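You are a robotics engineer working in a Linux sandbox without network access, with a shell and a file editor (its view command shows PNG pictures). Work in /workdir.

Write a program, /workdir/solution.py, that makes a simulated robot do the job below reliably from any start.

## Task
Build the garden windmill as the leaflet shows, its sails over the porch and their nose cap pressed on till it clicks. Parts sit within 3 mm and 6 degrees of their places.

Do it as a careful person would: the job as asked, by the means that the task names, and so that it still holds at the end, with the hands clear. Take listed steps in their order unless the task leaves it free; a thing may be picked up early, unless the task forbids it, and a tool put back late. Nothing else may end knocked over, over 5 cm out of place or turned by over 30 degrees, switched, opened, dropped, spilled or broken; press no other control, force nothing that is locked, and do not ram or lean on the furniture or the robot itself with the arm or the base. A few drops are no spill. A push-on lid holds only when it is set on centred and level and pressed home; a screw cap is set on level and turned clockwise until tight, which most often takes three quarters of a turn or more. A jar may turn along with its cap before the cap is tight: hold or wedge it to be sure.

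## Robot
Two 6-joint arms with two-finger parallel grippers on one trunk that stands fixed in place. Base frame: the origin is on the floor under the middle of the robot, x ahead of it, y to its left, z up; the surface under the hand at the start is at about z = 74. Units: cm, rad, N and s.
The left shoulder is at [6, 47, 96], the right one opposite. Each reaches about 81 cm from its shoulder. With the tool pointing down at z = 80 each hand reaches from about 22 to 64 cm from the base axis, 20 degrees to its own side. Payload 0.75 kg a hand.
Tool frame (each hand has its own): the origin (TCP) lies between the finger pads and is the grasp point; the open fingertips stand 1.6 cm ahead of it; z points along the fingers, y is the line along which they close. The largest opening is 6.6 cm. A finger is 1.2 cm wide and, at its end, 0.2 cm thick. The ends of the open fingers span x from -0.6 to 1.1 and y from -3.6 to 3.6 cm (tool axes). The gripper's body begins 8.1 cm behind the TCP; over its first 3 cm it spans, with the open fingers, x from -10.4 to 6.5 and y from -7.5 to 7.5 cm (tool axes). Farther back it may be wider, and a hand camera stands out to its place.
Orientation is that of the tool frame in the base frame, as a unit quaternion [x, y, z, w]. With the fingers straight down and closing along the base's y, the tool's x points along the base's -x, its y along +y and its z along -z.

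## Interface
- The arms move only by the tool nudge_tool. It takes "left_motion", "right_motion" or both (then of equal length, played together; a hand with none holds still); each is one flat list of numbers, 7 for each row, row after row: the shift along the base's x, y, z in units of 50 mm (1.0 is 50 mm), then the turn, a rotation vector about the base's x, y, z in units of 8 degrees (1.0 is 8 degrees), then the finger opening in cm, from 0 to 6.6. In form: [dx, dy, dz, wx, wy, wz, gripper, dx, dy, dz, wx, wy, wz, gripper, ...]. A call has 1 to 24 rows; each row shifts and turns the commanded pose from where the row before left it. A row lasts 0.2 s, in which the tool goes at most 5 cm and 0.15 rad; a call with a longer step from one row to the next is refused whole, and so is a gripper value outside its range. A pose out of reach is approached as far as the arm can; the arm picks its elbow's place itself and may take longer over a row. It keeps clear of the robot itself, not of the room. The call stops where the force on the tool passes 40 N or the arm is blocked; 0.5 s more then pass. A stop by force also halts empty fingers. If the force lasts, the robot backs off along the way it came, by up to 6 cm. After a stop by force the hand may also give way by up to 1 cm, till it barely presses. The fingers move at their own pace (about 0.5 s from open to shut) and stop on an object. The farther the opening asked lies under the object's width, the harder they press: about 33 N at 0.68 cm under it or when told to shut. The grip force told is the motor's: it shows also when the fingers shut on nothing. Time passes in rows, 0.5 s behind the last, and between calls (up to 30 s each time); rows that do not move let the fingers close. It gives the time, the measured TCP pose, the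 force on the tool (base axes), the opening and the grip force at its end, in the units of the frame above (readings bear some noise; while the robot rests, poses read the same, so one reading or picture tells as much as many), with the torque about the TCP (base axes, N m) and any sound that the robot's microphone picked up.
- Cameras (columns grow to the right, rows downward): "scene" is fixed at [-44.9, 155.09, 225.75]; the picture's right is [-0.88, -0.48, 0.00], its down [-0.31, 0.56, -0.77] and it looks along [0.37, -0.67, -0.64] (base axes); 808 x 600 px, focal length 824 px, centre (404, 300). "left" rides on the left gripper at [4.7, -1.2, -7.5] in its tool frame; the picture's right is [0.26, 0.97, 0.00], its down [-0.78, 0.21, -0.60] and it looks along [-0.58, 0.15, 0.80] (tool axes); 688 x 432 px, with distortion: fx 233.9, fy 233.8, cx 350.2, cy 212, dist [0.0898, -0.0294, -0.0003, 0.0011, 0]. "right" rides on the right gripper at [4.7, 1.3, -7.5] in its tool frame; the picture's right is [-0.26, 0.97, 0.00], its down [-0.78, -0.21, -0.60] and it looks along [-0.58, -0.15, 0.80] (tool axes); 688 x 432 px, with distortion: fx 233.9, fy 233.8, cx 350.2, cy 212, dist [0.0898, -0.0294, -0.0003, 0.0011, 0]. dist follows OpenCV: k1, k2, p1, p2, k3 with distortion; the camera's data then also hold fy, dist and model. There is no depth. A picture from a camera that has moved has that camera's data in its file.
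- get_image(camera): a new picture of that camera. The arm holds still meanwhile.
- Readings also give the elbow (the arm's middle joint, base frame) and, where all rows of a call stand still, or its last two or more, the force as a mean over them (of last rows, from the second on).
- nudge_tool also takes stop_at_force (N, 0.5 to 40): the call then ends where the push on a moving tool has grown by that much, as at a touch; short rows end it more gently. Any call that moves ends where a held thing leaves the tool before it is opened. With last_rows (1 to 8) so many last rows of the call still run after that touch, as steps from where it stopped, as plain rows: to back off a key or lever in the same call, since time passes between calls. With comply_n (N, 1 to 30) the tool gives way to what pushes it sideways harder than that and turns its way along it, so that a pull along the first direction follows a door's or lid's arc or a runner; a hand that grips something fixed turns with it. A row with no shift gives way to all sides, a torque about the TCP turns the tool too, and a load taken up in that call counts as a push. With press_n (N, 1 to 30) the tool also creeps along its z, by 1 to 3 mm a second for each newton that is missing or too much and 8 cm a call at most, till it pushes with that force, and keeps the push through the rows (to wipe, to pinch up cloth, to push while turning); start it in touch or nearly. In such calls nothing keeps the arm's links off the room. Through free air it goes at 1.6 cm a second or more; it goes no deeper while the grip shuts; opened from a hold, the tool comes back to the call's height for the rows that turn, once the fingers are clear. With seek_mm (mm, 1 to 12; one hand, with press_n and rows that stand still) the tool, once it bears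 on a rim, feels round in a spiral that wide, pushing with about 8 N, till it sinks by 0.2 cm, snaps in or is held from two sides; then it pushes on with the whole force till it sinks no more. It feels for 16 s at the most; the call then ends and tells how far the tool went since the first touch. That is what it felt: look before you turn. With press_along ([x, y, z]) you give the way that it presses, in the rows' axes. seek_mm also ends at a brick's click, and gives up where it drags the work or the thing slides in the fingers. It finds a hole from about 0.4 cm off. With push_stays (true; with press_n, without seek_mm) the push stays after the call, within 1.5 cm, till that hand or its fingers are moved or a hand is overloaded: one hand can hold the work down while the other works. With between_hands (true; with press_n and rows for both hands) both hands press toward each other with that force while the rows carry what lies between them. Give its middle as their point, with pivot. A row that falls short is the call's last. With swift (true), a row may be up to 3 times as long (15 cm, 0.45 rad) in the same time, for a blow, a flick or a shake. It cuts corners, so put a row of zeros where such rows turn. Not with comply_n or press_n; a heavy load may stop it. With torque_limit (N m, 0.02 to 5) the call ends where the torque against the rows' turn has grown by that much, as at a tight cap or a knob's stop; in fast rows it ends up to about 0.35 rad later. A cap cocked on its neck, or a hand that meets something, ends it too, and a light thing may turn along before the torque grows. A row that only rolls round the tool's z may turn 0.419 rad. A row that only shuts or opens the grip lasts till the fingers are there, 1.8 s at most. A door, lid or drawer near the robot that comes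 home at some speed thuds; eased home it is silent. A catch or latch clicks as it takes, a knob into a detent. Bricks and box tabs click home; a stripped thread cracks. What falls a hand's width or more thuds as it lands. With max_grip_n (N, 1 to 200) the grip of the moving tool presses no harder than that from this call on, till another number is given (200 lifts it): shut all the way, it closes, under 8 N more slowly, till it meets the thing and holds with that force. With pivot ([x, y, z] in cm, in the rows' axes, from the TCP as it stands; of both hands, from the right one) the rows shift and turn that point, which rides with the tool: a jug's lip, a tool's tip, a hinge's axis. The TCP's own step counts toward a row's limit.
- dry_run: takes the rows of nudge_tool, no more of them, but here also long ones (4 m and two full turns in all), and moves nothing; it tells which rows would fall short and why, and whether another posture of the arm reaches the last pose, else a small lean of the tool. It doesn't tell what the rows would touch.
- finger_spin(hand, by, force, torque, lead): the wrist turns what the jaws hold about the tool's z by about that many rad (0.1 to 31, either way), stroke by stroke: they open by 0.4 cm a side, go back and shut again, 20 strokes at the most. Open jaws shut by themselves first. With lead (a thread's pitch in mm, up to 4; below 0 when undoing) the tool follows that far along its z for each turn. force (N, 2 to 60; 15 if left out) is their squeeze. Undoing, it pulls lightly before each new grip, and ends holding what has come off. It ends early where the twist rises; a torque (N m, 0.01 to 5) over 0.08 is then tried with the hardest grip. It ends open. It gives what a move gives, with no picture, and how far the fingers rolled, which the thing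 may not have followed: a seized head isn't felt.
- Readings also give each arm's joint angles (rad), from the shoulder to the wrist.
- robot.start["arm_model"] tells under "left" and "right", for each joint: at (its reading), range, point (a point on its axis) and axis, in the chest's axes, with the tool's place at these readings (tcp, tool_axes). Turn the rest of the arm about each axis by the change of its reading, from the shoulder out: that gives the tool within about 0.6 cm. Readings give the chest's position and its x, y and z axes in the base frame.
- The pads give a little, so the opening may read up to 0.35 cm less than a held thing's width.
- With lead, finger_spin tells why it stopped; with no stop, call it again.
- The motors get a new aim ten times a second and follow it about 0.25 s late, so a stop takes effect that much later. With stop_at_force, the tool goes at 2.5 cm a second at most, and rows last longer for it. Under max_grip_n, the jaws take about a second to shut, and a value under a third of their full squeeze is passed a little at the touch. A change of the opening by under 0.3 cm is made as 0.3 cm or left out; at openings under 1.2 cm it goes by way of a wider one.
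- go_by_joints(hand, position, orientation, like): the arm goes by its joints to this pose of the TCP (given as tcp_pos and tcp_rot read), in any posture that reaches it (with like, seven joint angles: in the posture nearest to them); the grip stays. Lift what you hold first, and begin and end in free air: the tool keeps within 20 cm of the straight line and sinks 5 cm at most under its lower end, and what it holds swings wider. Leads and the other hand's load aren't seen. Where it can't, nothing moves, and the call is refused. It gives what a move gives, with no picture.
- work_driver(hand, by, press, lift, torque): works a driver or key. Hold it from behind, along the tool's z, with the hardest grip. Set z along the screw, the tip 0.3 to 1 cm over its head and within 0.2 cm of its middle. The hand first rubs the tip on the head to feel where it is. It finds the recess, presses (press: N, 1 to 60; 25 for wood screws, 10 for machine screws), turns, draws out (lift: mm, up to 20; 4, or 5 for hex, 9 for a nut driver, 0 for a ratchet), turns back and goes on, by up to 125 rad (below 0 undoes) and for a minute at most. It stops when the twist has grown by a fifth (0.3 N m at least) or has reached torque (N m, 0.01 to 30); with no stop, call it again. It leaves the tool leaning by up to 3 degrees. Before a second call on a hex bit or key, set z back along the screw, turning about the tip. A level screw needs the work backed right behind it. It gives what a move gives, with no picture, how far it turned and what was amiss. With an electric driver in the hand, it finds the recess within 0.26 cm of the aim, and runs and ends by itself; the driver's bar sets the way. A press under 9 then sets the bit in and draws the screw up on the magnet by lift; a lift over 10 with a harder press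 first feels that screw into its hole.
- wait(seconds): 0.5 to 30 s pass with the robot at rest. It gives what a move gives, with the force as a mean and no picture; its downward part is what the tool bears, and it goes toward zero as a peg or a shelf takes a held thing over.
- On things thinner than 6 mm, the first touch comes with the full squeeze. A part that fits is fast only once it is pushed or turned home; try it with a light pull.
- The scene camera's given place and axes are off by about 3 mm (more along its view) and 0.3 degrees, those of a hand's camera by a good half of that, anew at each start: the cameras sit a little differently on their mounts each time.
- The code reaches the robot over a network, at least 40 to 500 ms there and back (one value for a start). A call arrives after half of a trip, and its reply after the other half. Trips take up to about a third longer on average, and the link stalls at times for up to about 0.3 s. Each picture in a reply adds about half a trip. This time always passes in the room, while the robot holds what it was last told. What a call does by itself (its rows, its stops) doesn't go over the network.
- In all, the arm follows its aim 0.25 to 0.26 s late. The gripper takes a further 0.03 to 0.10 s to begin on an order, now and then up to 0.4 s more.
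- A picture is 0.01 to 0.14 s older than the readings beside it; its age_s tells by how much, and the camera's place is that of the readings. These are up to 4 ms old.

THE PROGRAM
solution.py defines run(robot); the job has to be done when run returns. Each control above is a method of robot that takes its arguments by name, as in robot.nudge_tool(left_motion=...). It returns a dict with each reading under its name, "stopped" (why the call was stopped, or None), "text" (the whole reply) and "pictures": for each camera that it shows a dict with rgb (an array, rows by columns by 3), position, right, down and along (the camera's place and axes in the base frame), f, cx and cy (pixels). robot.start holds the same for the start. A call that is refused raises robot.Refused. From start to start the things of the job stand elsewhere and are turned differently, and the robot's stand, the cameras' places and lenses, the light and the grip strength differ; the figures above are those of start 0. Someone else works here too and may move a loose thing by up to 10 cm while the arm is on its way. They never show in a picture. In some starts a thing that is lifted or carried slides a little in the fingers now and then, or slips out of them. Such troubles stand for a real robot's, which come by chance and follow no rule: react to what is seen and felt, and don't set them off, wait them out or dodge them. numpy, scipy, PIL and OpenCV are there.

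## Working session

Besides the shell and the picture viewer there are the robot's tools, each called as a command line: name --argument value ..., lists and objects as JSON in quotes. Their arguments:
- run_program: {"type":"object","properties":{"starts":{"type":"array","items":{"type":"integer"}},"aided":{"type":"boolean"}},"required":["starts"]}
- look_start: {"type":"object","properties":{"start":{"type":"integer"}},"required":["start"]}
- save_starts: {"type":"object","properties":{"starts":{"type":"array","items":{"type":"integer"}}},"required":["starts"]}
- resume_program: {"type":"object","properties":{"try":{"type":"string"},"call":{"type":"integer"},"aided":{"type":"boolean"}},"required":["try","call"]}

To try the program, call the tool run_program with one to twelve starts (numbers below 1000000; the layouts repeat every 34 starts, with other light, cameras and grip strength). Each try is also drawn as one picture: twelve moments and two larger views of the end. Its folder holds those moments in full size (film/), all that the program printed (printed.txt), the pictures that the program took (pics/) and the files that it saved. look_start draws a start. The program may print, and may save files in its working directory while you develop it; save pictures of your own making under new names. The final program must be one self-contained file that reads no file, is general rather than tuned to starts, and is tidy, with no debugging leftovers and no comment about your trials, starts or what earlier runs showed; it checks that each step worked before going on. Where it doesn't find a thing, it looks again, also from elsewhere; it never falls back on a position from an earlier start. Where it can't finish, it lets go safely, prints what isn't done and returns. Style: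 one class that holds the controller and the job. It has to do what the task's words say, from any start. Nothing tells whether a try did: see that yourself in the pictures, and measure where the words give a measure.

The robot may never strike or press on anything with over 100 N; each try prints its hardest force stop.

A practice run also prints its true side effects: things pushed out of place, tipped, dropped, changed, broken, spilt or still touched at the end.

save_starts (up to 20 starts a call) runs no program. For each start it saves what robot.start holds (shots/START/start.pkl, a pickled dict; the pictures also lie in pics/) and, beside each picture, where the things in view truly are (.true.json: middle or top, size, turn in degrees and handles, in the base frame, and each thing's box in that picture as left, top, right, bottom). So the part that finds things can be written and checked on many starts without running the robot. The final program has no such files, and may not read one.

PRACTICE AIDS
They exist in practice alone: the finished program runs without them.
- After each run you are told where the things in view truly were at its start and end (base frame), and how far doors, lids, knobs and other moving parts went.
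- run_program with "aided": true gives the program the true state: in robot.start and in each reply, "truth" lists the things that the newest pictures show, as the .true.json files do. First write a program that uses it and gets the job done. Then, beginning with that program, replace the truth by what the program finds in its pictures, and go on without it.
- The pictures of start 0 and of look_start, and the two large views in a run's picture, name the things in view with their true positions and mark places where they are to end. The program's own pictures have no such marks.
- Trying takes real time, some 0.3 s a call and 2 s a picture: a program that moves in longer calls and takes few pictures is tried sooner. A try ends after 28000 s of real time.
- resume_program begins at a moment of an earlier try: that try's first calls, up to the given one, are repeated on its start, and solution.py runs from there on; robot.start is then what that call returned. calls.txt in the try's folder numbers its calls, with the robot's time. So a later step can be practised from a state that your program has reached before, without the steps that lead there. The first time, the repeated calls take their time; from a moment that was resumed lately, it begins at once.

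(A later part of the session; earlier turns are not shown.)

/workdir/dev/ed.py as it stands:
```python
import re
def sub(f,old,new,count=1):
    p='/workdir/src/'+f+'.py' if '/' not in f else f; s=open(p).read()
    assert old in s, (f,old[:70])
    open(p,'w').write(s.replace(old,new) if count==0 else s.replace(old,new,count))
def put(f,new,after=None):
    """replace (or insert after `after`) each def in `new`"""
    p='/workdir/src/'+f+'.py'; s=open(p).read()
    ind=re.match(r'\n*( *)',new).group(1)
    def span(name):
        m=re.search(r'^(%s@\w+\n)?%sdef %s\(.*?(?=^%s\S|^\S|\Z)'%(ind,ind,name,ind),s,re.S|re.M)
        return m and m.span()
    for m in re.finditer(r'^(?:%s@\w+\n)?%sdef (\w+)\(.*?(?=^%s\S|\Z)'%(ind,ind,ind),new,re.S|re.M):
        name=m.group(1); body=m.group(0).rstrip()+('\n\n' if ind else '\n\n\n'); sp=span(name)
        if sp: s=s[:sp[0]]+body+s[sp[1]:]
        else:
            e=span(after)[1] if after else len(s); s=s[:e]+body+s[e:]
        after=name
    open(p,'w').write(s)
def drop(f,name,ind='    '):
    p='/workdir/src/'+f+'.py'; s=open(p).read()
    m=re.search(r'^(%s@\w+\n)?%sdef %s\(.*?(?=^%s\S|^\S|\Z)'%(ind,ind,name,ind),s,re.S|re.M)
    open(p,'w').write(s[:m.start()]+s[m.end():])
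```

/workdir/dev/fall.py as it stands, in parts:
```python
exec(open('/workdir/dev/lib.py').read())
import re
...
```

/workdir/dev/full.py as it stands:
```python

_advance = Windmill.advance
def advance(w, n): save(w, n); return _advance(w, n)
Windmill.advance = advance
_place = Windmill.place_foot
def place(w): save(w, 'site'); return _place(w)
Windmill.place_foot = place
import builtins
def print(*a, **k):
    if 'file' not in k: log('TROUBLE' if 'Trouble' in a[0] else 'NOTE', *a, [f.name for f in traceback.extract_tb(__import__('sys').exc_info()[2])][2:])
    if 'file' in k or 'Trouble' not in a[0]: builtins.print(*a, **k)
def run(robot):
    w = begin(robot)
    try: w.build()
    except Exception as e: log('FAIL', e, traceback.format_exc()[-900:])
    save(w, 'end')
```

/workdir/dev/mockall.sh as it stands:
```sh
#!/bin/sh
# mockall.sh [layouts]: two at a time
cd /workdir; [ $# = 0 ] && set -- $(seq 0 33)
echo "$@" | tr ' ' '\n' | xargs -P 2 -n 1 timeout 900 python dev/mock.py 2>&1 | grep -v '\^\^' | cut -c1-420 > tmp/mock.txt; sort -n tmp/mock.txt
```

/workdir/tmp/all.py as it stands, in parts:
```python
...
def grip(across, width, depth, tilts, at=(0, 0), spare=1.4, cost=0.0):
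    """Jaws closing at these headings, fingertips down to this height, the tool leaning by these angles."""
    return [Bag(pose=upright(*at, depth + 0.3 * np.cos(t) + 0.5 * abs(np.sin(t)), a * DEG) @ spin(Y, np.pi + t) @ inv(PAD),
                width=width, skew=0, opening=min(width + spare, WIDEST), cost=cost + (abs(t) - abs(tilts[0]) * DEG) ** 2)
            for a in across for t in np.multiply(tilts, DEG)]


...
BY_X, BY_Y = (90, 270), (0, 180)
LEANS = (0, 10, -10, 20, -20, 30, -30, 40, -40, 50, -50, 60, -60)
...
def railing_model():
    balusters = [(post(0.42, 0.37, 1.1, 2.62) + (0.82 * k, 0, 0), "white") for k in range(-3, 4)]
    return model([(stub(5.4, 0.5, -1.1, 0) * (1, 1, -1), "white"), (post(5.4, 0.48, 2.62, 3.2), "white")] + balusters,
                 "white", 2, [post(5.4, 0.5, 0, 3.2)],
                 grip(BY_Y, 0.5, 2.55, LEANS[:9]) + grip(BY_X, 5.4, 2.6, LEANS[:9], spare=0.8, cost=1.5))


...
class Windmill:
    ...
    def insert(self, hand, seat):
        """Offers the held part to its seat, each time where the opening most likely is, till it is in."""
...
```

View /workdir/tmp/a.png

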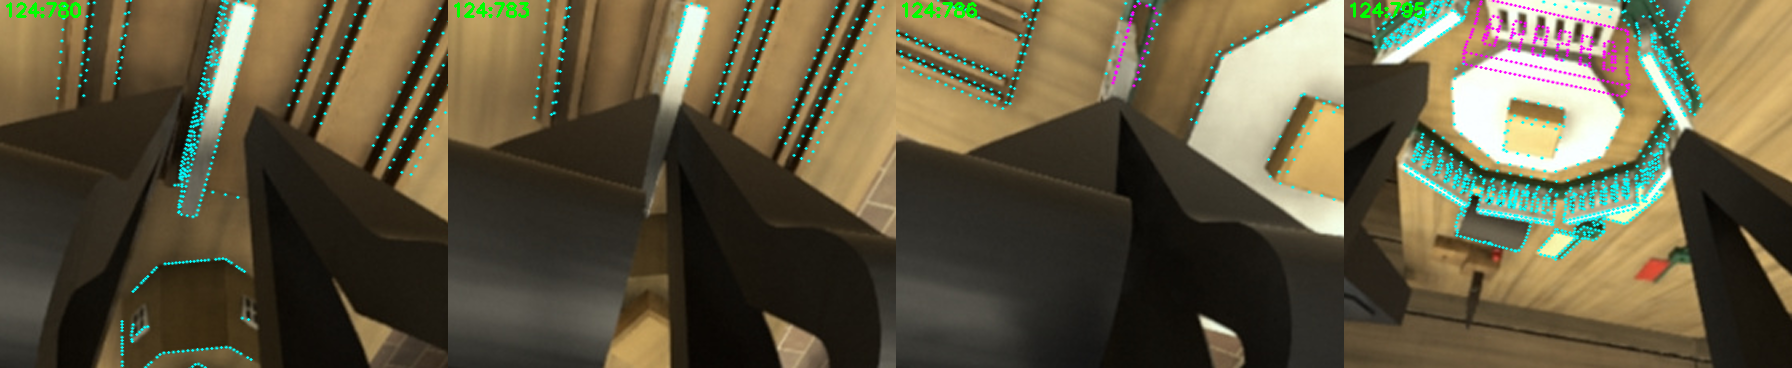

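```bash
cd /workdir && python - <<'EOF'
import sys; sys.path.insert(0,'/workdir/dev')
from ed import *
sub('b_models','grip(BY_Y, 0.5, 2.55, LEANS[:9])','grip(BY_Y, 0.5, 2.1, LEANS[:9])')
EOF
dev/mk.sh dev/debug.py dev/full.py && dev/mockall.sh 16 17 20 21 22 23 24 30 33 0 && dev/mk.sh dev/debug.py dev/drops.py dev/full.py && cp -r src tmp/src049; rm -rf runs/045_*/pics; df -h . | tail -1
```

```text
0 calls 944 65s carries 25 slides 3 missing [] [] 0
16 calls 989 77s carries 24 slides 5 missing [] [] 0
17 calls 880 45s carries 23 slides 2 missing [] [] 0
20 calls 888 65s carries 25 slides 1 missing [] [] 0
21 calls 887 64s carries 22 slides 3 missing [] [] 0
22 calls 976 76s carries 25 slides 4 missing [] [] 0
23 calls 898 82s carries 22 slides 4 missing [] [] 0
24 calls 945 38s carries 25 slides 3 missing [] [] 0
30 calls 874 62s carries 22 slides 3 missing [] [] 0
33 calls 833 47s carries 22 slides 2 missing [] [] 0
/dev/vda        252G   40G   42G  49% /
```

```bash
cd /workdir && ls && df -h . | tail -1 && cat dev/mk.sh && cat dev/drops.py && cat dev/full.py && wc -l src/*.py solution.py && ls runs | sed 's/_start.*//' | sort | uniq -c
```

```text
dev
pics
runs
shots
solution.py
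src
start0
tmp
/dev/vda        252G   40G   42G  49% /
#!/bin/sh
# mk.sh [extra files]: solution.py = src + extras
cd /workdir && cat src/*.py "$@" > solution.py && python -c "import ast;ast.parse(open('/workdir/solution.py').read())"
DR = np.random.default_rng(); PLAN = {n: DR.choice(['hover', 'above', 'way'], p=[.45, .3, .25]) for n in ['deck', 'large', 'medium', 'small', 'floor', 'roof', 'cream', 'red'] if DR.random() < 0.33}
def spill(w, hand, when):
    a = w.arms[hand]
    if a.load and PLAN.get(a.load) == when:
        del PLAN[a.load]; log('DROP', a.load, when, place_of(w.pose_of(a.load)), w.pose_of(a.load)[Z, Z])
        try: w.set_jaws(hand, min(a.width + 1.0, WIDEST))
        finally: a.width = 0
        raise RuntimeError('forced drop')
_hover, _follow = Windmill.hover, Windmill.follow
def hover(w, hand, seat, *a):
    if seat.on and not seat.yields: spill(w, hand, 'above')
    if seat.on and PLAN.get(w.arms[hand].load) == 'hover' and not seat.yields:
        w.glide(hand, w.over_seat(hand, seat, np.r_[DR.normal(size=2) * 0.2, seat.rim + 0.4])); spill(w, hand, 'hover')
    return _hover(w, hand, seat, *a)
def follow(w, hand, postures, pace):
    n = w.arms[hand].load
    if pace == 2.5 and n in PLAN and (PLAN[n] == 'way' or n in SAILS):
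        PLAN[n] = 'way'; _follow(w, hand, postures[:max(2, int(len(postures) * DR.uniform(0.15, 0.8)))], pace); spill(w, hand, 'way')
    return _follow(w, hand, postures, pace)
Windmill.hover, Windmill.follow = hover, follow
PATIENCE = 5

_advance = Windmill.advance
def advance(w, n): save(w, n); return _advance(w, n)
Windmill.advance = advance
_place = Windmill.place_foot
def place(w): save(w, 'site'); return _place(w)
Windmill.place_foot = place
import builtins
def print(*a, **k):
    if 'file' not in k: log('TROUBLE' if 'Trouble' in a[0] else 'NOTE', *a, [f.name for f in traceback.extract_tb(__import__('sys').exc_info()[2])][2:])
    if 'file' in k or 'Trouble' not in a[0]: builtins.print(*a, **k)
def run(robot):
    w = begin(robot)
    try: w.build()
    except Exception as e: log('FAIL', e, traceback.format_exc()[-900:])
    save(w, 'end')
   117 src/a_geom.py
   226 src/b_models.py
   154 src/c_arm.py
   440 src/d_vision.py
   482 src/e_belief.py
   113 src/f_motion.py
   282 src/g_plan.py
   557 src/h_job.py
  2479 solution.py
  4850 total
      1 003
      1 004
      1 005
      2 006
      1 007
      1 008
      1 010
      1 011
      1 012
      1 013
      1 014
     12 015
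     11 016
     11 017
      1 018
      3 019
      1 020
      1 021
      1 022
      1 023
      1 024
      1 025
      3 026
      3 027
      1 028
      3 029
      1 030
      1 031
      1 032
      1 033
      6 034
      6 035
     12 036
     12 037
     12 038
      1 039
     12 040
     12 041
      4 042
      4 043
      2 044
     12 045
     12 046
      1 047
     12 048
     34 mock
```

```bash
cd /workdir; cat dev/tr.sh; cat dev/at.sh
```

```text
#!/bin/sh
# tr.sh RUN [starts]: troubles
r=$1; shift; for d in /workdir/runs/${r}_start${1:-*}; do echo "## ${d##*_start}"; grep -E "TROUBLE|FAIL|Error" $d/log.txt | sed -E "s/TROUBLE Trouble with the //; s/\['.*'([a-z_<>]+)', '([a-z_]+)', '([a-z_]+)'\]/\1>\2>\3/" | awk '{k=$0; sub(/^[0-9]+ /,"",k); if(k==p){printf " %s",$1}else{printf "%s%s",(NR>1?"\n":""),substr($0,1,170)}; p=k} END{if(NR)print ""}'; done
#!/bin/sh
# at.sh RUN_START from to [grep -v pattern]
awk -v a=$2 -v b=$3 '$1+0>=a && $1+0<=b' /workdir/runs/$(echo $1 | sed 's/_/_start/')/log.txt | grep -v "stops so far" | grep -Ev "${4:-^\$}" | sed -E 's/  +/ /g; s/\[ /[/g; s/ \]/]/g' | cut -c1-${W:-150}
```

run_program --starts '[128,129,130,131,133,134,137,138,139,140,141,142]'

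```text
start 128: the program ran to its end; ended at 1350 s after 1104 calls; force stops 0; side effects: none; picture: runs/049_start128/film.png
truly, at the start (base frame, cm): windmill foot middle [55.1, 1.9, 77.6], turned -81.0 degrees; porch middle [38.5, -1.2, 75.9], turned -132.0 degrees; stage deck middle [57.5, 24.0, 75.6], turned 8.0 degrees; white railing middle [29.5, 17.9, 76.6], turned -65.0 degrees; white railing middle [32.4, 11.5, 76.6], turned -65.0 degrees; white railing middle [32.6, 19.3, 76.6], turned -65.0 degrees; white railing middle [35.5, 13.0, 76.6], turned -65.0 degrees; white railing middle [35.7, 20.7, 76.6], turned -65.0 degrees; white railing middle [38.6, 14.4, 76.6], turned -65.0 degrees; white railing middle [38.7, 22.1, 76.6], turned -65.0 degrees; white railing middle [41.7, 15.8, 76.6], turned -65.0 degrees; large thatched storey middle [55.8, 50.4, 76.9], turned -42.0 degrees; medium thatched storey middle [39.8, 35.7, 76.8], turned -71.0 degrees; small thatched storey middle [35.4, 51.0, 76.7], turned -146.0 degrees; green cap floor middle [40.1, -17.8, 75.3], turned 92.0 degrees; windshaft middle [42.5, -29.2, 80.0], turned -63.0 degrees
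truly, at the end (base frame, cm): windmill foot middle [36.3, -0.8, 77.6], turned 21.0 degrees; stage deck middle [36.3, -0.7, 81.4], turned -69.0 degrees; white railing middle [33.2, -7.8, 82.2], turned 156.0 degrees; white railing middle [29.2, -3.5, 82.2], turned -68.0 degrees; white railing middle [29.3, 2.4, 82.2], turned 66.0 degrees; white railing middle [33.5, 6.4, 82.2], turned -159.0 degrees; white railing middle [39.4, 6.3, 82.2], turned -24.0 degrees; white railing middle [43.5, 2.1, 82.2], turned -69.0 degrees; white railing middle [43.4, -3.8, 82.2], turned 66.0 degrees; white railing middle [39.1, -7.9, 82.2], turned -159.0 degrees; large thatched storey middle [36.4, -0.7, 84.5], turned -69.0 degrees; medium thatched storey middle [36.4, -0.7, 88.8], turned 111.0 degrees; small thatched storey middle [36.4, -0.7, 92.9], turned 20.0 degrees; green cap floor middle [36.4, -0.7, 95.5], turned 20.0 degrees; windshaft middle [37.3, -3.0, 96.8], turned 21.0 degrees; cap roof middle [36.4, -0.7, 98.0], turned 20.0 degrees
The windmill is built and its nose cap has clicked.

start 129: the program ran to its end; ended at 1390 s after 926 calls; force stops 0; side effects: none; picture: runs/049_start129/film.png
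truly, at the start (base frame, cm): windmill foot middle [55.1, -3.9, 77.6], turned 118.0 degrees; porch middle [41.7, -5.3, 75.9], turned 34.0 degrees; stage deck middle [57.3, 19.8, 75.6], turned -93.0 degrees; white railing middle [29.4, 19.0, 76.6], turned -77.0 degrees; white railing middle [31.0, 12.2, 76.6], turned -77.0 degrees; white railing middle [32.7, 19.8, 76.6], turned -77.0 degrees; white railing middle [34.3, 13.0, 76.6], turned -77.0 degrees; white railing middle [36.0, 20.6, 76.6], turned -77.0 degrees; white railing middle [37.6, 13.8, 76.6], turned -77.0 degrees; white railing middle [39.3, 21.4, 76.6], turned -77.0 degrees; white railing middle [40.9, 14.6, 76.6], turned -77.0 degrees; large thatched storey middle [68.5, 38.6, 76.9], turned 133.0 degrees; medium thatched storey middle [49.9, 41.9, 76.8], turned -29.0 degrees; small thatched storey middle [33.0, 34.6, 76.7], turned 26.0 degrees; green cap floor middle [35.5, -19.5, 75.3], turned -24.0 degrees; windshaft middle [40.7, -42.5, 80.0], turned -88.0 degrees
truly, at the end (base frame, cm): windmill foot middle [36.6, -1.0, 77.6], turned 0.0 degrees; stage deck middle [36.6, -1.0, 81.4], turned 180.0 degrees; white railing middle [31.1, -6.5, 82.2], turned 135.0 degrees; white railing middle [28.9, -0.9, 82.2], turned -91.0 degrees; white railing middle [31.1, 4.5, 82.2], turned 45.0 degrees; white railing middle [36.7, 6.6, 82.2], turned 180.0 degrees; white railing middle [42.0, 4.4, 82.2], turned 135.0 degrees; white railing middle [44.3, -1.1, 82.2], turned 90.0 degrees; white railing middle [41.9, -6.5, 82.2], turned -135.0 degrees; white railing middle [36.5, -8.7, 82.2], turned 0.0 degrees; large thatched storey middle [36.6, -1.1, 84.5], turned 180.0 degrees; medium thatched storey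 middle [36.6, -1.1, 88.8], turned 0.0 degrees; small thatched storey middle [71.9, 23.6, 77.0], turned 80.0 degrees; green cap floor middle [35.5, -19.5, 75.3], turned -24.0 degrees; windshaft middle [40.7, -42.5, 80.0], turned -88.0 degrees; cap roof middle [55.4, -51.9, 76.0], turned -121.0 degrees
Not done: small, floor, shaft, roof, cream, red, nose, finial.

start 130: the program ran to its end; ended at 576 s after 264 calls; force stops 0; side effects: none; picture: runs/049_start130/film.png
truly, at the start (base frame, cm): windmill foot middle [36.1, -10.9, 77.6], turned 1.0 degrees; porch middle [41.2, 0.7, 75.9], turned -57.0 degrees; stage deck middle [52.7, 9.7, 75.6], turned -88.0 degrees; white railing middle [26.5, 17.4, 76.6], turned -88.0 degrees; white railing middle [26.7, 10.4, 76.6], turned -88.0 degrees; white railing middle [29.9, 17.5, 76.6], turned -88.0 degrees; white railing middle [30.1, 10.5, 76.6], turned -88.0 degrees; white railing middle [33.3, 17.6, 76.6], turned -88.0 degrees; white railing middle [33.5, 10.6, 76.6], turned -88.0 degrees; white railing middle [36.7, 17.7, 76.6], turned -88.0 degrees; white railing middle [36.9, 10.7, 76.6], turned -88.0 degrees; large thatched storey middle [58.7, 26.8, 76.9], turned -157.0 degrees; medium thatched storey middle [42.7, 31.0, 76.8], turned -57.0 degrees; small thatched storey middle [29.7, 28.4, 76.7], turned -113.0 degrees; green cap floor middle [33.5, -24.2, 75.3], turned -88.0 degrees; windshaft middle [34.6, -45.7, 80.0], turned -107.0 degrees
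truly, at the end (base frame, cm): windmill foot middle [33.8, -7.2, 77.6], turned 39.0 degrees; porch middle [37.3, -11.7, 77.3], turned 39.0 degrees; stage deck middle [46.4, 2.6, 76.3], turned -108.0 degrees; white railing middle [26.5, 17.4, 76.6], turned -88.0 degrees; white railing middle [26.7, 10.4, 76.6], turned -88.0 degrees; white railing middle [29.9, 17.5, 76.6], turned -88.0 degrees; white railing middle [30.1, 10.5, 76.6], turned -88.0 degrees; white railing middle [33.3, 17.6, 76.6], turned -88.0 degrees; white railing middle [33.5, 10.6, 76.6], turned -88.0 degrees; white railing middle [36.7, 17.7, 76.6], turned -88.0 degrees; white railing middle [36.9, 10.7, 76.6], turned -88.0 degrees; large thatched storey middle [58.7, 26.8, 76.9], turned -157.0 degrees; medium thatched storey middle [42.7, 31.0, 76.8], turned -57.0 degrees; small thatched storey middle [29.7, 28.4, 76.7], turned -113.0 degrees; green cap floor middle [33.5, -24.2, 75.3], turned -88.0 degrees; windshaft middle [34.6, -45.7, 80.0], turned -107.0 degrees
Not done: deck, railing 1, railing 2, railing 3, railing 4, railing 5, railing 6, railing 7, railing 8, large, medium, small, floor, shaft, roof, cream, red, nose, finial.

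start 131: the program ran to its end; ended at 1448 s after 1219 calls; force stops 0; side effects: none; picture: runs/049_start131/film.png
truly, at the start (base frame, cm): windmill foot middle [54.4, -13.9, 77.6], turned -162.0 degrees; porch middle [31.1, -9.4, 75.9], turned 159.0 degrees; stage deck middle [60.1, 8.2, 75.6], turned -166.0 degrees; white railing middle [36.6, 11.6, 76.6], turned -101.0 degrees; white railing middle [35.2, 4.8, 76.6], turned -101.0 degrees; white railing middle [39.9, 11.0, 76.6], turned -101.0 degrees; white railing middle [38.6, 4.1, 76.6], turned -101.0 degrees; white railing middle [43.3, 10.3, 76.6], turned -101.0 degrees; white railing middle [41.9, 3.5, 76.6], turned -101.0 degrees; white railing middle [46.6, 9.7, 76.6], turned -101.0 degrees; white railing middle [45.2, 2.8, 76.6], turned -101.0 degrees; large thatched storey middle [68.3, 26.8, 76.9], turned 78.0 degrees; medium thatched storey middle [55.8, 25.7, 76.8], turned -158.0 degrees; small thatched storey middle [33.4, 25.7, 76.7], turned -104.0 degrees; green cap floor middle [38.2, -18.0, 75.3], turned -86.0 degrees; windshaft middle [37.9, -55.6, 80.0], turned -121.0 degrees
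truly, at the end (base frame, cm): windmill foot middle [36.8, -13.0, 77.6], turned -121.0 degrees; porch middle [31.9, -10.1, 77.3], turned -121.0 degrees; stage deck middle [36.8, -13.0, 81.4], turned -121.0 degrees; white railing middle [35.0, -5.6, 82.2], turned -166.0 degrees; white railing middle [40.8, -6.5, 82.2], turned 149.0 degrees; white railing middle [44.3, -11.2, 82.2], turned -76.0 degrees; white railing middle [43.4, -17.1, 82.2], turned -121.0 degrees; white railing middle [38.7, -20.5, 82.2], turned -166.0 degrees; white railing middle [32.9, -19.6, 82.2], turned -31.0 degrees; white railing middle [29.4, -14.9, 82.2], turned -76.0 degrees; white railing middle [30.2, -9.1, 82.2], turned -121.0 degrees; large thatched storey middle [36.9, -13.0, 84.5], turned 59.0 degrees; medium thatched storey middle [36.9, -13.0, 88.8], turned 149.0 degrees; small thatched storey middle [36.9, -13.1, 92.9], turned -31.0 degrees; green cap floor middle [37.0, -13.1, 95.5], turned -121.0 degrees; cap roof middle [36.9, -13.1, 98.0], turned -121.0 degrees
The windmill is built and its nose cap has clicked.

start 133: the program ran to its end; ended at 1670 s after 1289 calls; force stops 0; side effects: none; picture: runs/049_start133/film.png
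truly, at the start (base frame, cm): windmill foot middle [52.1, -9.1, 77.6], turned -179.0 degrees; porch middle [38.9, -1.3, 75.9], turned -177.0 degrees; stage deck middle [58.2, 16.0, 75.6], turned 109.0 degrees; white railing middle [32.3, 20.0, 76.6], turned -80.0 degrees; white railing middle [33.6, 13.1, 76.6], turned -80.0 degrees; white railing middle [35.7, 20.6, 76.6], turned -80.0 degrees; white railing middle [36.9, 13.7, 76.6], turned -80.0 degrees; white railing middle [39.0, 21.2, 76.6], turned -80.0 degrees; white railing middle [40.2, 14.4, 76.6], turned -80.0 degrees; white railing middle [42.3, 21.8, 76.6], turned -80.0 degrees; white railing middle [43.6, 15.0, 76.6], turned -80.0 degrees; large thatched storey middle [61.3, 36.6, 76.9], turned -25.0 degrees; medium thatched storey middle [44.6, 39.9, 76.8], turned -39.0 degrees; small thatched storey middle [31.7, 36.6, 76.7], turned 41.0 degrees; green cap floor middle [31.0, -20.3, 75.3], turned -111.0 degrees; windshaft middle [34.3, -40.9, 80.0], turned -74.0 degrees
truly, at the end (base frame, cm): windmill foot middle [36.2, -0.8, 77.6], turned 0.0 degrees; stage deck middle [36.2, -0.8, 81.4], turned -178.0 degrees; white railing middle [30.9, -6.4, 82.2], turned 137.0 degrees; white railing middle [28.5, -1.1, 82.2], turned -89.0 degrees; white railing middle [30.5, 4.4, 82.2], turned 47.0 degrees; white railing middle [35.9, 7.0, 82.2], turned -178.0 degrees; white railing middle [41.5, 4.8, 82.2], turned 137.0 degrees; white railing middle [43.8, -0.5, 82.2], turned 92.0 degrees; white railing middle [41.7, -6.1, 82.2], turned -133.0 degrees; white railing middle [36.5, -8.5, 82.2], turned 2.0 degrees; large thatched storey middle [36.2, -0.7, 84.5], turned -88.0 degrees; medium thatched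 storey middle [36.2, -0.7, 88.8], turned 92.0 degrees; small thatched storey middle [36.2, -0.8, 92.9], turned -179.0 degrees; green cap floor middle [36.2, -0.7, 95.5], turned 0.0 degrees; cap roof middle [36.3, -0.7, 98.0], turned 0.0 degrees; cream sail pair middle [36.3, -5.9, 96.8], turned 179.0 degrees
The windmill is built and its nose cap has clicked.

start 134: the program ran to its end; ended at 1392 s after 1075 calls; force stops 0; side effects: none; picture: runs/049_start134/film.png
truly, at the start (base frame, cm): windmill foot middle [50.9, 4.9, 77.6], turned 106.0 degrees; porch middle [36.0, -1.6, 75.9], turned -109.0 degrees; stage deck middle [50.1, 23.4, 75.6], turned -82.0 degrees; white railing middle [23.8, 24.8, 76.6], turned -82.0 degrees; white railing middle [24.8, 17.8, 76.6], turned -82.0 degrees; white railing middle [27.2, 25.3, 76.6], turned -82.0 degrees; white railing middle [28.2, 18.3, 76.6], turned -82.0 degrees; white railing middle [30.5, 25.7, 76.6], turned -82.0 degrees; white railing middle [31.5, 18.8, 76.6], turned -82.0 degrees; white railing middle [33.9, 26.2, 76.6], turned -82.0 degrees; white railing middle [34.9, 19.3, 76.6], turned -82.0 degrees; large thatched storey middle [48.4, 44.7, 76.9], turned 17.0 degrees; medium thatched storey middle [32.1, 49.2, 76.8], turned 2.0 degrees; small thatched storey middle [27.8, 34.3, 76.7], turned -90.0 degrees; green cap floor middle [35.7, -11.4, 75.3], turned -164.0 degrees; windshaft middle [43.2, -41.1, 80.0], turned -106.0 degrees
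truly, at the end (base frame, cm): windmill foot middle [33.3, 2.3, 77.6], turned 2.0 degrees; porch middle [33.5, -3.4, 77.3], turned 2.0 degrees; stage deck middle [33.3, 2.3, 81.4], turned -89.0 degrees; white railing middle [33.4, -5.4, 82.2], turned -179.0 degrees; white railing middle [38.8, -3.1, 82.2], turned 46.0 degrees; white railing middle [41.0, 2.5, 82.2], turned 91.0 degrees; white railing middle [38.7, 7.8, 82.2], turned -44.0 degrees; white railing middle [33.2, 10.0, 82.2], turned 1.0 degrees; white railing middle [27.7, 7.7, 82.2], turned -134.0 degrees; white railing middle [25.6, 2.2, 82.2], turned -89.0 degrees; white railing middle [27.9, -3.2, 82.2], turned 136.0 degrees; large thatched storey middle [33.4, 2.3, 84.5], turned -179.0 degrees; medium thatched storey middle [33.4, 2.3, 88.8], turned -179.0 degrees; small thatched storey middle [33.4, 2.3, 92.9], turned -89.0 degrees; green cap floor middle [33.4, 2.3, 95.5], turned 2.0 degrees; windshaft middle [33.6, -0.2, 96.8], turned 2.0 degrees
Not done: cream, red, nose, finial.

start 137: the program ran to its end; ended at 1871 s after 1176 calls; force stops 0; side effects: none; picture: runs/049_start137/film.png
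truly, at the start (base frame, cm): windmill foot middle [55.8, 0.1, 77.6], turned 19.0 degrees; porch middle [30.0, 15.6, 75.9], turned -60.0 degrees; stage deck middle [51.9, 18.2, 75.6], turned -78.0 degrees; white railing middle [27.3, 7.6, 76.6], turned -74.0 degrees; white railing middle [29.2, 0.9, 76.6], turned -74.0 degrees; white railing middle [30.5, 8.5, 76.6], turned -74.0 degrees; white railing middle [32.5, 1.8, 76.6], turned -74.0 degrees; white railing middle [33.8, 9.5, 76.6], turned -74.0 degrees; white railing middle [35.7, 2.7, 76.6], turned -74.0 degrees; white railing middle [37.1, 10.4, 76.6], turned -74.0 degrees; white railing middle [39.0, 3.7, 76.6], turned -74.0 degrees; large thatched storey middle [65.1, 34.3, 76.9], turned -14.0 degrees; medium thatched storey middle [36.1, 39.5, 76.8], turned -1.0 degrees; small thatched storey middle [24.9, 34.8, 76.7], turned 41.0 degrees; green cap floor middle [37.3, -17.3, 75.3], turned 94.0 degrees; cap roof middle [41.5, -33.5, 76.0], turned -131.0 degrees
truly, at the end (base frame, cm): windmill foot middle [42.7, -13.8, 77.6], turned -120.0 degrees; porch middle [37.8, -10.9, 77.3], turned -120.0 degrees; stage deck middle [42.7, -13.8, 81.4], turned -29.0 degrees; white railing middle [36.0, -10.1, 82.2], turned 61.0 degrees; white railing middle [35.3, -15.9, 82.2], turned 106.0 degrees; white railing middle [38.9, -20.5, 82.2], turned -29.0 degrees; white railing middle [44.9, -21.1, 82.2], turned 16.0 degrees; white railing middle [49.5, -17.5, 82.2], turned -119.0 degrees; white railing middle [50.1, -11.7, 82.2], turned -74.0 degrees; white railing middle [46.5, -7.1, 82.2], turned 151.0 degrees; white railing middle [40.6, -6.4, 82.2], turned -164.0 degrees; large thatched storey middle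 [42.8, -13.8, 84.5], turned 61.0 degrees; medium thatched storey middle [42.8, -13.8, 88.8], turned -119.0 degrees; small thatched storey middle [42.7, -13.8, 92.9], turned 150.0 degrees; green cap floor middle [42.8, -13.9, 95.5], turned -121.0 degrees; cap roof middle [42.8, -13.9, 98.0], turned -121.0 degrees
The windmill is built and its nose cap has clicked.

start 138: the program ran to its end; ended at 450 s after 255 calls; force stops 0; side effects: none; picture: runs/049_start138/film.png
truly, at the start (base frame, cm): windmill foot middle [53.0, 3.9, 77.6], turned -81.0 degrees; porch middle [40.9, -3.8, 75.9], turned 76.0 degrees; stage deck middle [51.9, 24.1, 75.6], turned -89.0 degrees; white railing middle [24.6, 16.9, 76.6], turned -66.0 degrees; white railing middle [27.4, 10.5, 76.6], turned -66.0 degrees; white railing middle [27.7, 18.3, 76.6], turned -66.0 degrees; white railing middle [30.5, 11.9, 76.6], turned -66.0 degrees; white railing middle [30.8, 19.7, 76.6], turned -66.0 degrees; white railing middle [33.6, 13.3, 76.6], turned -66.0 degrees; white railing middle [33.9, 21.0, 76.6], turned -66.0 degrees; white railing middle [36.7, 14.6, 76.6], turned -66.0 degrees; large thatched storey middle [55.6, 42.6, 76.9], turned 83.0 degrees; medium thatched storey middle [35.0, 46.6, 76.8], turned 22.0 degrees; small thatched storey middle [24.9, 40.5, 76.7], turned 53.0 degrees; green cap floor middle [33.1, -6.9, 75.3], turned -77.0 degrees; windshaft middle [48.6, -36.8, 80.0], turned -74.0 degrees
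truly, at the end (base frame, cm): windmill foot middle [35.5, -4.3, 77.6], turned 19.0 degrees; porch middle [37.4, -9.7, 77.3], turned 19.0 degrees; stage deck middle [44.7, 6.7, 76.6], turned -79.0 degrees; white railing middle [24.6, 16.9, 76.6], turned -66.0 degrees; white railing middle [27.4, 10.5, 76.6], turned -66.0 degrees; white railing middle [27.7, 18.3, 76.6], turned -66.0 degrees; white railing middle [30.5, 11.9, 76.6], turned -66.0 degrees; white railing middle [30.8, 19.7, 76.6], turned -66.0 degrees; white railing middle [33.6, 13.3, 76.6], turned -66.0 degrees; white railing middle [33.9, 21.0, 76.6], turned -66.0 degrees; white railing middle [36.7, 14.6, 76.6], turned -66.0 degrees; large thatched storey middle [55.6, 42.6, 76.9], turned 83.0 degrees; medium thatched storey middle [35.0, 46.6, 76.8], turned 22.0 degrees; small thatched storey middle [24.9, 40.5, 76.7], turned 53.0 degrees; green cap floor middle [47.0, -58.9, 75.3], turned 148.0 degrees; windshaft middle [48.6, -36.8, 80.0], turned -74.0 degrees
Not done: deck, railing 1, railing 2, railing 3, railing 4, railing 5, railing 6, railing 7, railing 8, large, medium, small, floor, shaft, roof, cream, red, nose, finial.

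start 139: the program ran to its end; ended at 1865 s after 1267 calls; force stops 0; side effects: none; picture: runs/049_start139/film.png
truly, at the start (base frame, cm): windmill foot middle [55.2, -17.2, 77.6], turned 68.0 degrees; porch middle [41.5, -9.3, 75.9], turned -25.0 degrees; stage deck middle [64.4, 8.1, 75.6], turned -2.0 degrees; white railing middle [41.5, 7.7, 76.6], turned -97.0 degrees; white railing middle [40.6, 0.7, 76.6], turned -97.0 degrees; white railing middle [44.9, 7.2, 76.6], turned -97.0 degrees; white railing middle [44.0, 0.3, 76.6], turned -97.0 degrees; white railing middle [48.2, 6.8, 76.6], turned -97.0 degrees; white railing middle [47.4, -0.1, 76.6], turned -97.0 degrees; white railing middle [51.6, 6.4, 76.6], turned -97.0 degrees; white railing middle [50.7, -0.6, 76.6], turned -97.0 degrees; large thatched storey middle [72.3, 28.0, 76.9], turned -34.0 degrees; medium thatched storey middle [57.0, 29.5, 76.8], turned 125.0 degrees; small thatched storey middle [42.5, 25.1, 76.7], turned 41.0 degrees; green cap floor middle [34.3, -20.0, 75.3], turned -13.0 degrees; windshaft middle [33.2, -55.1, 80.0], turned -121.0 degrees
truly, at the end (base frame, cm): windmill foot middle [36.3, -13.2, 77.6], turned -1.0 degrees; stage deck middle [36.3, -13.2, 81.4], turned -90.0 degrees; white railing middle [30.9, -18.7, 82.2], turned -45.0 degrees; white railing middle [28.6, -13.2, 82.2], turned 90.0 degrees; white railing middle [30.8, -7.8, 82.2], turned -135.0 degrees; white railing middle [36.3, -5.6, 82.2], turned -180.0 degrees; white railing middle [41.7, -7.7, 82.2], turned -45.0 degrees; white railing middle [43.9, -13.2, 82.2], turned -90.0 degrees; white railing middle [41.7, -18.7, 82.2], turned -135.0 degrees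; large thatched storey middle [36.3, -13.2, 84.5], turned 0.0 degrees; medium thatched storey middle [36.3, -13.2, 88.8], turned 0.0 degrees; small thatched storey middle [36.3, -13.2, 92.9], turned -91.0 degrees; green cap floor middle [36.3, -13.1, 95.5], turned -2.0 degrees; cap roof middle [36.2, -13.2, 98.0], turned -2.0 degrees; cream sail pair middle [36.1, -18.4, 96.8], turned -2.0 degrees; red sail pair middle [36.1, -19.6, 96.8], turned -95.0 degrees
The windmill is built and its nose cap has clicked.

start 140: the program ran to its end; ended at 1342 s after 823 calls; force stops 0; side effects: none; picture: runs/049_start140/film.png
truly, at the start (base frame, cm): windmill foot middle [59.8, -7.4, 77.6], turned 88.0 degrees; porch middle [35.1, 0.2, 75.9], turned 92.0 degrees; stage deck middle [55.8, 14.4, 75.6], turned -103.0 degrees; white railing middle [31.5, 22.7, 76.6], turned -86.0 degrees; white railing middle [32.0, 15.7, 76.6], turned -86.0 degrees; white railing middle [34.9, 22.9, 76.6], turned -86.0 degrees; white railing middle [35.4, 15.9, 76.6], turned -86.0 degrees; white railing middle [38.3, 23.2, 76.6], turned -86.0 degrees; white railing middle [38.8, 16.2, 76.6], turned -86.0 degrees; white railing middle [41.7, 23.4, 76.6], turned -86.0 degrees; white railing middle [42.2, 16.4, 76.6], turned -86.0 degrees; large thatched storey middle [64.4, 32.1, 76.9], turned -13.0 degrees; medium thatched storey middle [44.4, 34.5, 76.8], turned -49.0 degrees; small thatched storey middle [35.6, 47.2, 76.7], turned -157.0 degrees; green cap floor middle [32.9, -18.5, 75.3], turned -101.0 degrees; windshaft middle [30.7, -41.4, 80.0], turned -106.0 degrees
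truly, at the end (base frame, cm): windmill foot middle [33.0, 2.6, 77.6], turned 0.0 degrees; stage deck middle [33.0, 2.6, 81.4], turned -92.0 degrees; white railing middle [27.3, -2.7, 82.2], turned 133.0 degrees; white railing middle [25.3, 2.8, 82.2], turned -92.0 degrees; white railing middle [27.7, 8.1, 82.2], turned -137.0 degrees; white railing middle [33.2, 10.3, 82.2], turned 178.0 degrees; white railing middle [38.6, 7.9, 82.2], turned -46.0 degrees; white railing middle [40.6, 2.4, 82.2], turned 89.0 degrees; white railing middle [38.3, -3.0, 82.2], turned 44.0 degrees; white railing middle [32.7, -5.1, 82.2], turned 178.0 degrees; large thatched storey middle [32.9, 2.6, 84.5], turned -2.0 degrees; medium thatched storey middle [56.4, 26.8, 76.8], turned -75.0 degrees; small thatched storey middle [35.6, 47.2, 76.7], turned -157.0 degrees; green cap floor middle [32.9, -18.5, 75.3], turned -101.0 degrees; windshaft middle [30.7, -41.4, 80.0], turned -106.0 degrees; cap roof middle [38.8, -49.5, 76.0], turned -96.0 degrees
Not done: medium, small, floor, shaft, roof, cream, red, nose, finial.

start 141: the program ran to its end; ended at 1705 s after 1148 calls; force stops 0; side effects: none; picture: runs/049_start141/film.png
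truly, at the start (base frame, cm): windmill foot middle [53.1, 3.6, 77.6], turned -103.0 degrees; porch middle [33.9, 33.1, 75.9], turned -146.0 degrees; stage deck middle [52.4, 28.1, 75.6], turned 16.0 degrees; white railing middle [30.3, 24.8, 76.6], turned -86.0 degrees; white railing middle [30.9, 17.8, 76.6], turned -86.0 degrees; white railing middle [33.7, 25.0, 76.6], turned -86.0 degrees; white railing middle [34.3, 18.0, 76.6], turned -86.0 degrees; white railing middle [37.1, 25.3, 76.6], turned -86.0 degrees; white railing middle [37.7, 18.3, 76.6], turned -86.0 degrees; white railing middle [40.5, 25.5, 76.6], turned -86.0 degrees; white railing middle [41.0, 18.6, 76.6], turned -86.0 degrees; large thatched storey middle [42.2, 45.1, 76.9], turned 3.0 degrees; medium thatched storey middle [26.2, 49.5, 76.8], turned -59.0 degrees; small thatched storey middle [23.7, 33.8, 76.7], turned -98.0 degrees; green cap floor middle [37.7, -2.7, 75.3], turned -171.0 degrees; windshaft middle [41.9, -42.1, 80.0], turned -102.0 degrees
truly, at the end (base frame, cm): windmill foot middle [36.4, 4.9, 77.6], turned 0.0 degrees; porch middle [36.4, -0.8, 77.3], turned 0.0 degrees; stage deck middle [36.4, 4.9, 81.4], turned 0.0 degrees; white railing middle [36.3, -2.8, 82.2], turned 180.0 degrees; white railing middle [41.8, -0.6, 82.2], turned 45.0 degrees; white railing middle [44.0, 4.9, 82.2], turned 90.0 degrees; white railing middle [41.8, 10.3, 82.2], turned -45.0 degrees; white railing middle [36.4, 12.6, 82.2], turned 0.0 degrees; white railing middle [30.9, 10.3, 82.2], turned -135.0 degrees; white railing middle [28.7, 4.9, 82.2], turned -90.0 degrees; white railing middle [30.9, -0.6, 82.2], turned -45.0 degrees; large thatched storey middle [36.4, 4.9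, 84.5], turned -179.0 degrees; medium thatched storey middle [36.4, 4.9, 88.8], turned -179.0 degrees; small thatched storey middle [36.4, 4.9, 92.9], turned 91.0 degrees; green cap floor middle [36.4, 4.9, 95.5], turned 1.0 degrees; cap roof middle [36.4, 4.9, 98.0], turned 0.0 degrees
The windmill is built and its nose cap has clicked.

start 142: the program ran to its end; ended at 1657 s after 1229 calls; force stops 0; side effects: none; picture: runs/049_start142/film.png
truly, at the start (base frame, cm): windmill foot middle [56.7, -9.4, 77.6], turned -164.0 degrees; porch middle [45.4, 2.5, 75.9], turned -23.0 degrees; stage deck middle [63.2, 12.7, 75.6], turned -112.0 degrees; white railing middle [41.0, 18.7, 76.6], turned -109.0 degrees; white railing middle [38.7, 12.1, 76.6], turned -109.0 degrees; white railing middle [44.2, 17.6, 76.6], turned -109.0 degrees; white railing middle [42.0, 11.0, 76.6], turned -109.0 degrees; white railing middle [47.4, 16.5, 76.6], turned -109.0 degrees; white railing middle [45.2, 9.9, 76.6], turned -109.0 degrees; white railing middle [50.7, 15.4, 76.6], turned -109.0 degrees; white railing middle [48.4, 8.8, 76.6], turned -109.0 degrees; large thatched storey middle [71.8, 28.8, 76.9], turned -2.0 degrees; medium thatched storey middle [60.1, 32.5, 76.8], turned -176.0 degrees; small thatched storey middle [47.3, 31.8, 76.7], turned 95.0 degrees; green cap floor middle [34.0, -20.1, 75.3], turned -67.0 degrees; windshaft middle [31.2, -43.7, 80.0], turned -95.0 degrees
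truly, at the end (base frame, cm): windmill foot middle [39.6, -6.7, 77.6], turned 23.0 degrees; stage deck middle [39.7, -6.7, 81.4], turned -157.0 degrees; white railing middle [42.7, -13.8, 82.2], turned 23.0 degrees; white railing middle [46.8, -9.6, 82.2], turned -112.0 degrees; white railing middle [46.8, -3.7, 82.2], turned -67.0 degrees; white railing middle [42.6, 0.4, 82.2], turned -22.0 degrees; white railing middle [36.7, 0.4, 82.2], turned 23.0 degrees; white railing middle [36.8, -13.8, 82.2], turned -22.0 degrees; medium thatched storey middle [39.7, -6.7, 88.8], turned -156.0 degrees; small thatched storey middle [39.7, -6.7, 92.9], turned 115.0 degrees; green cap floor middle [39.7, -6.6, 95.5], turned 27.0 degrees; windshaft middle [40.8, -8.8, 96.8], turned 28.0 degrees; cap roof middle [39.7, -6.6, 98.0], turned 27.0 degrees; cream sail pair middle [42.2, -11.3, 96.8], turned 26.0 degrees; red sail pair middle [42.9, -12.6, 96.8], turned -61.0 degrees; red finial middle [48.2, -45.6, 75.9], turned 96.0 degrees
Not done: nose, finial.
```

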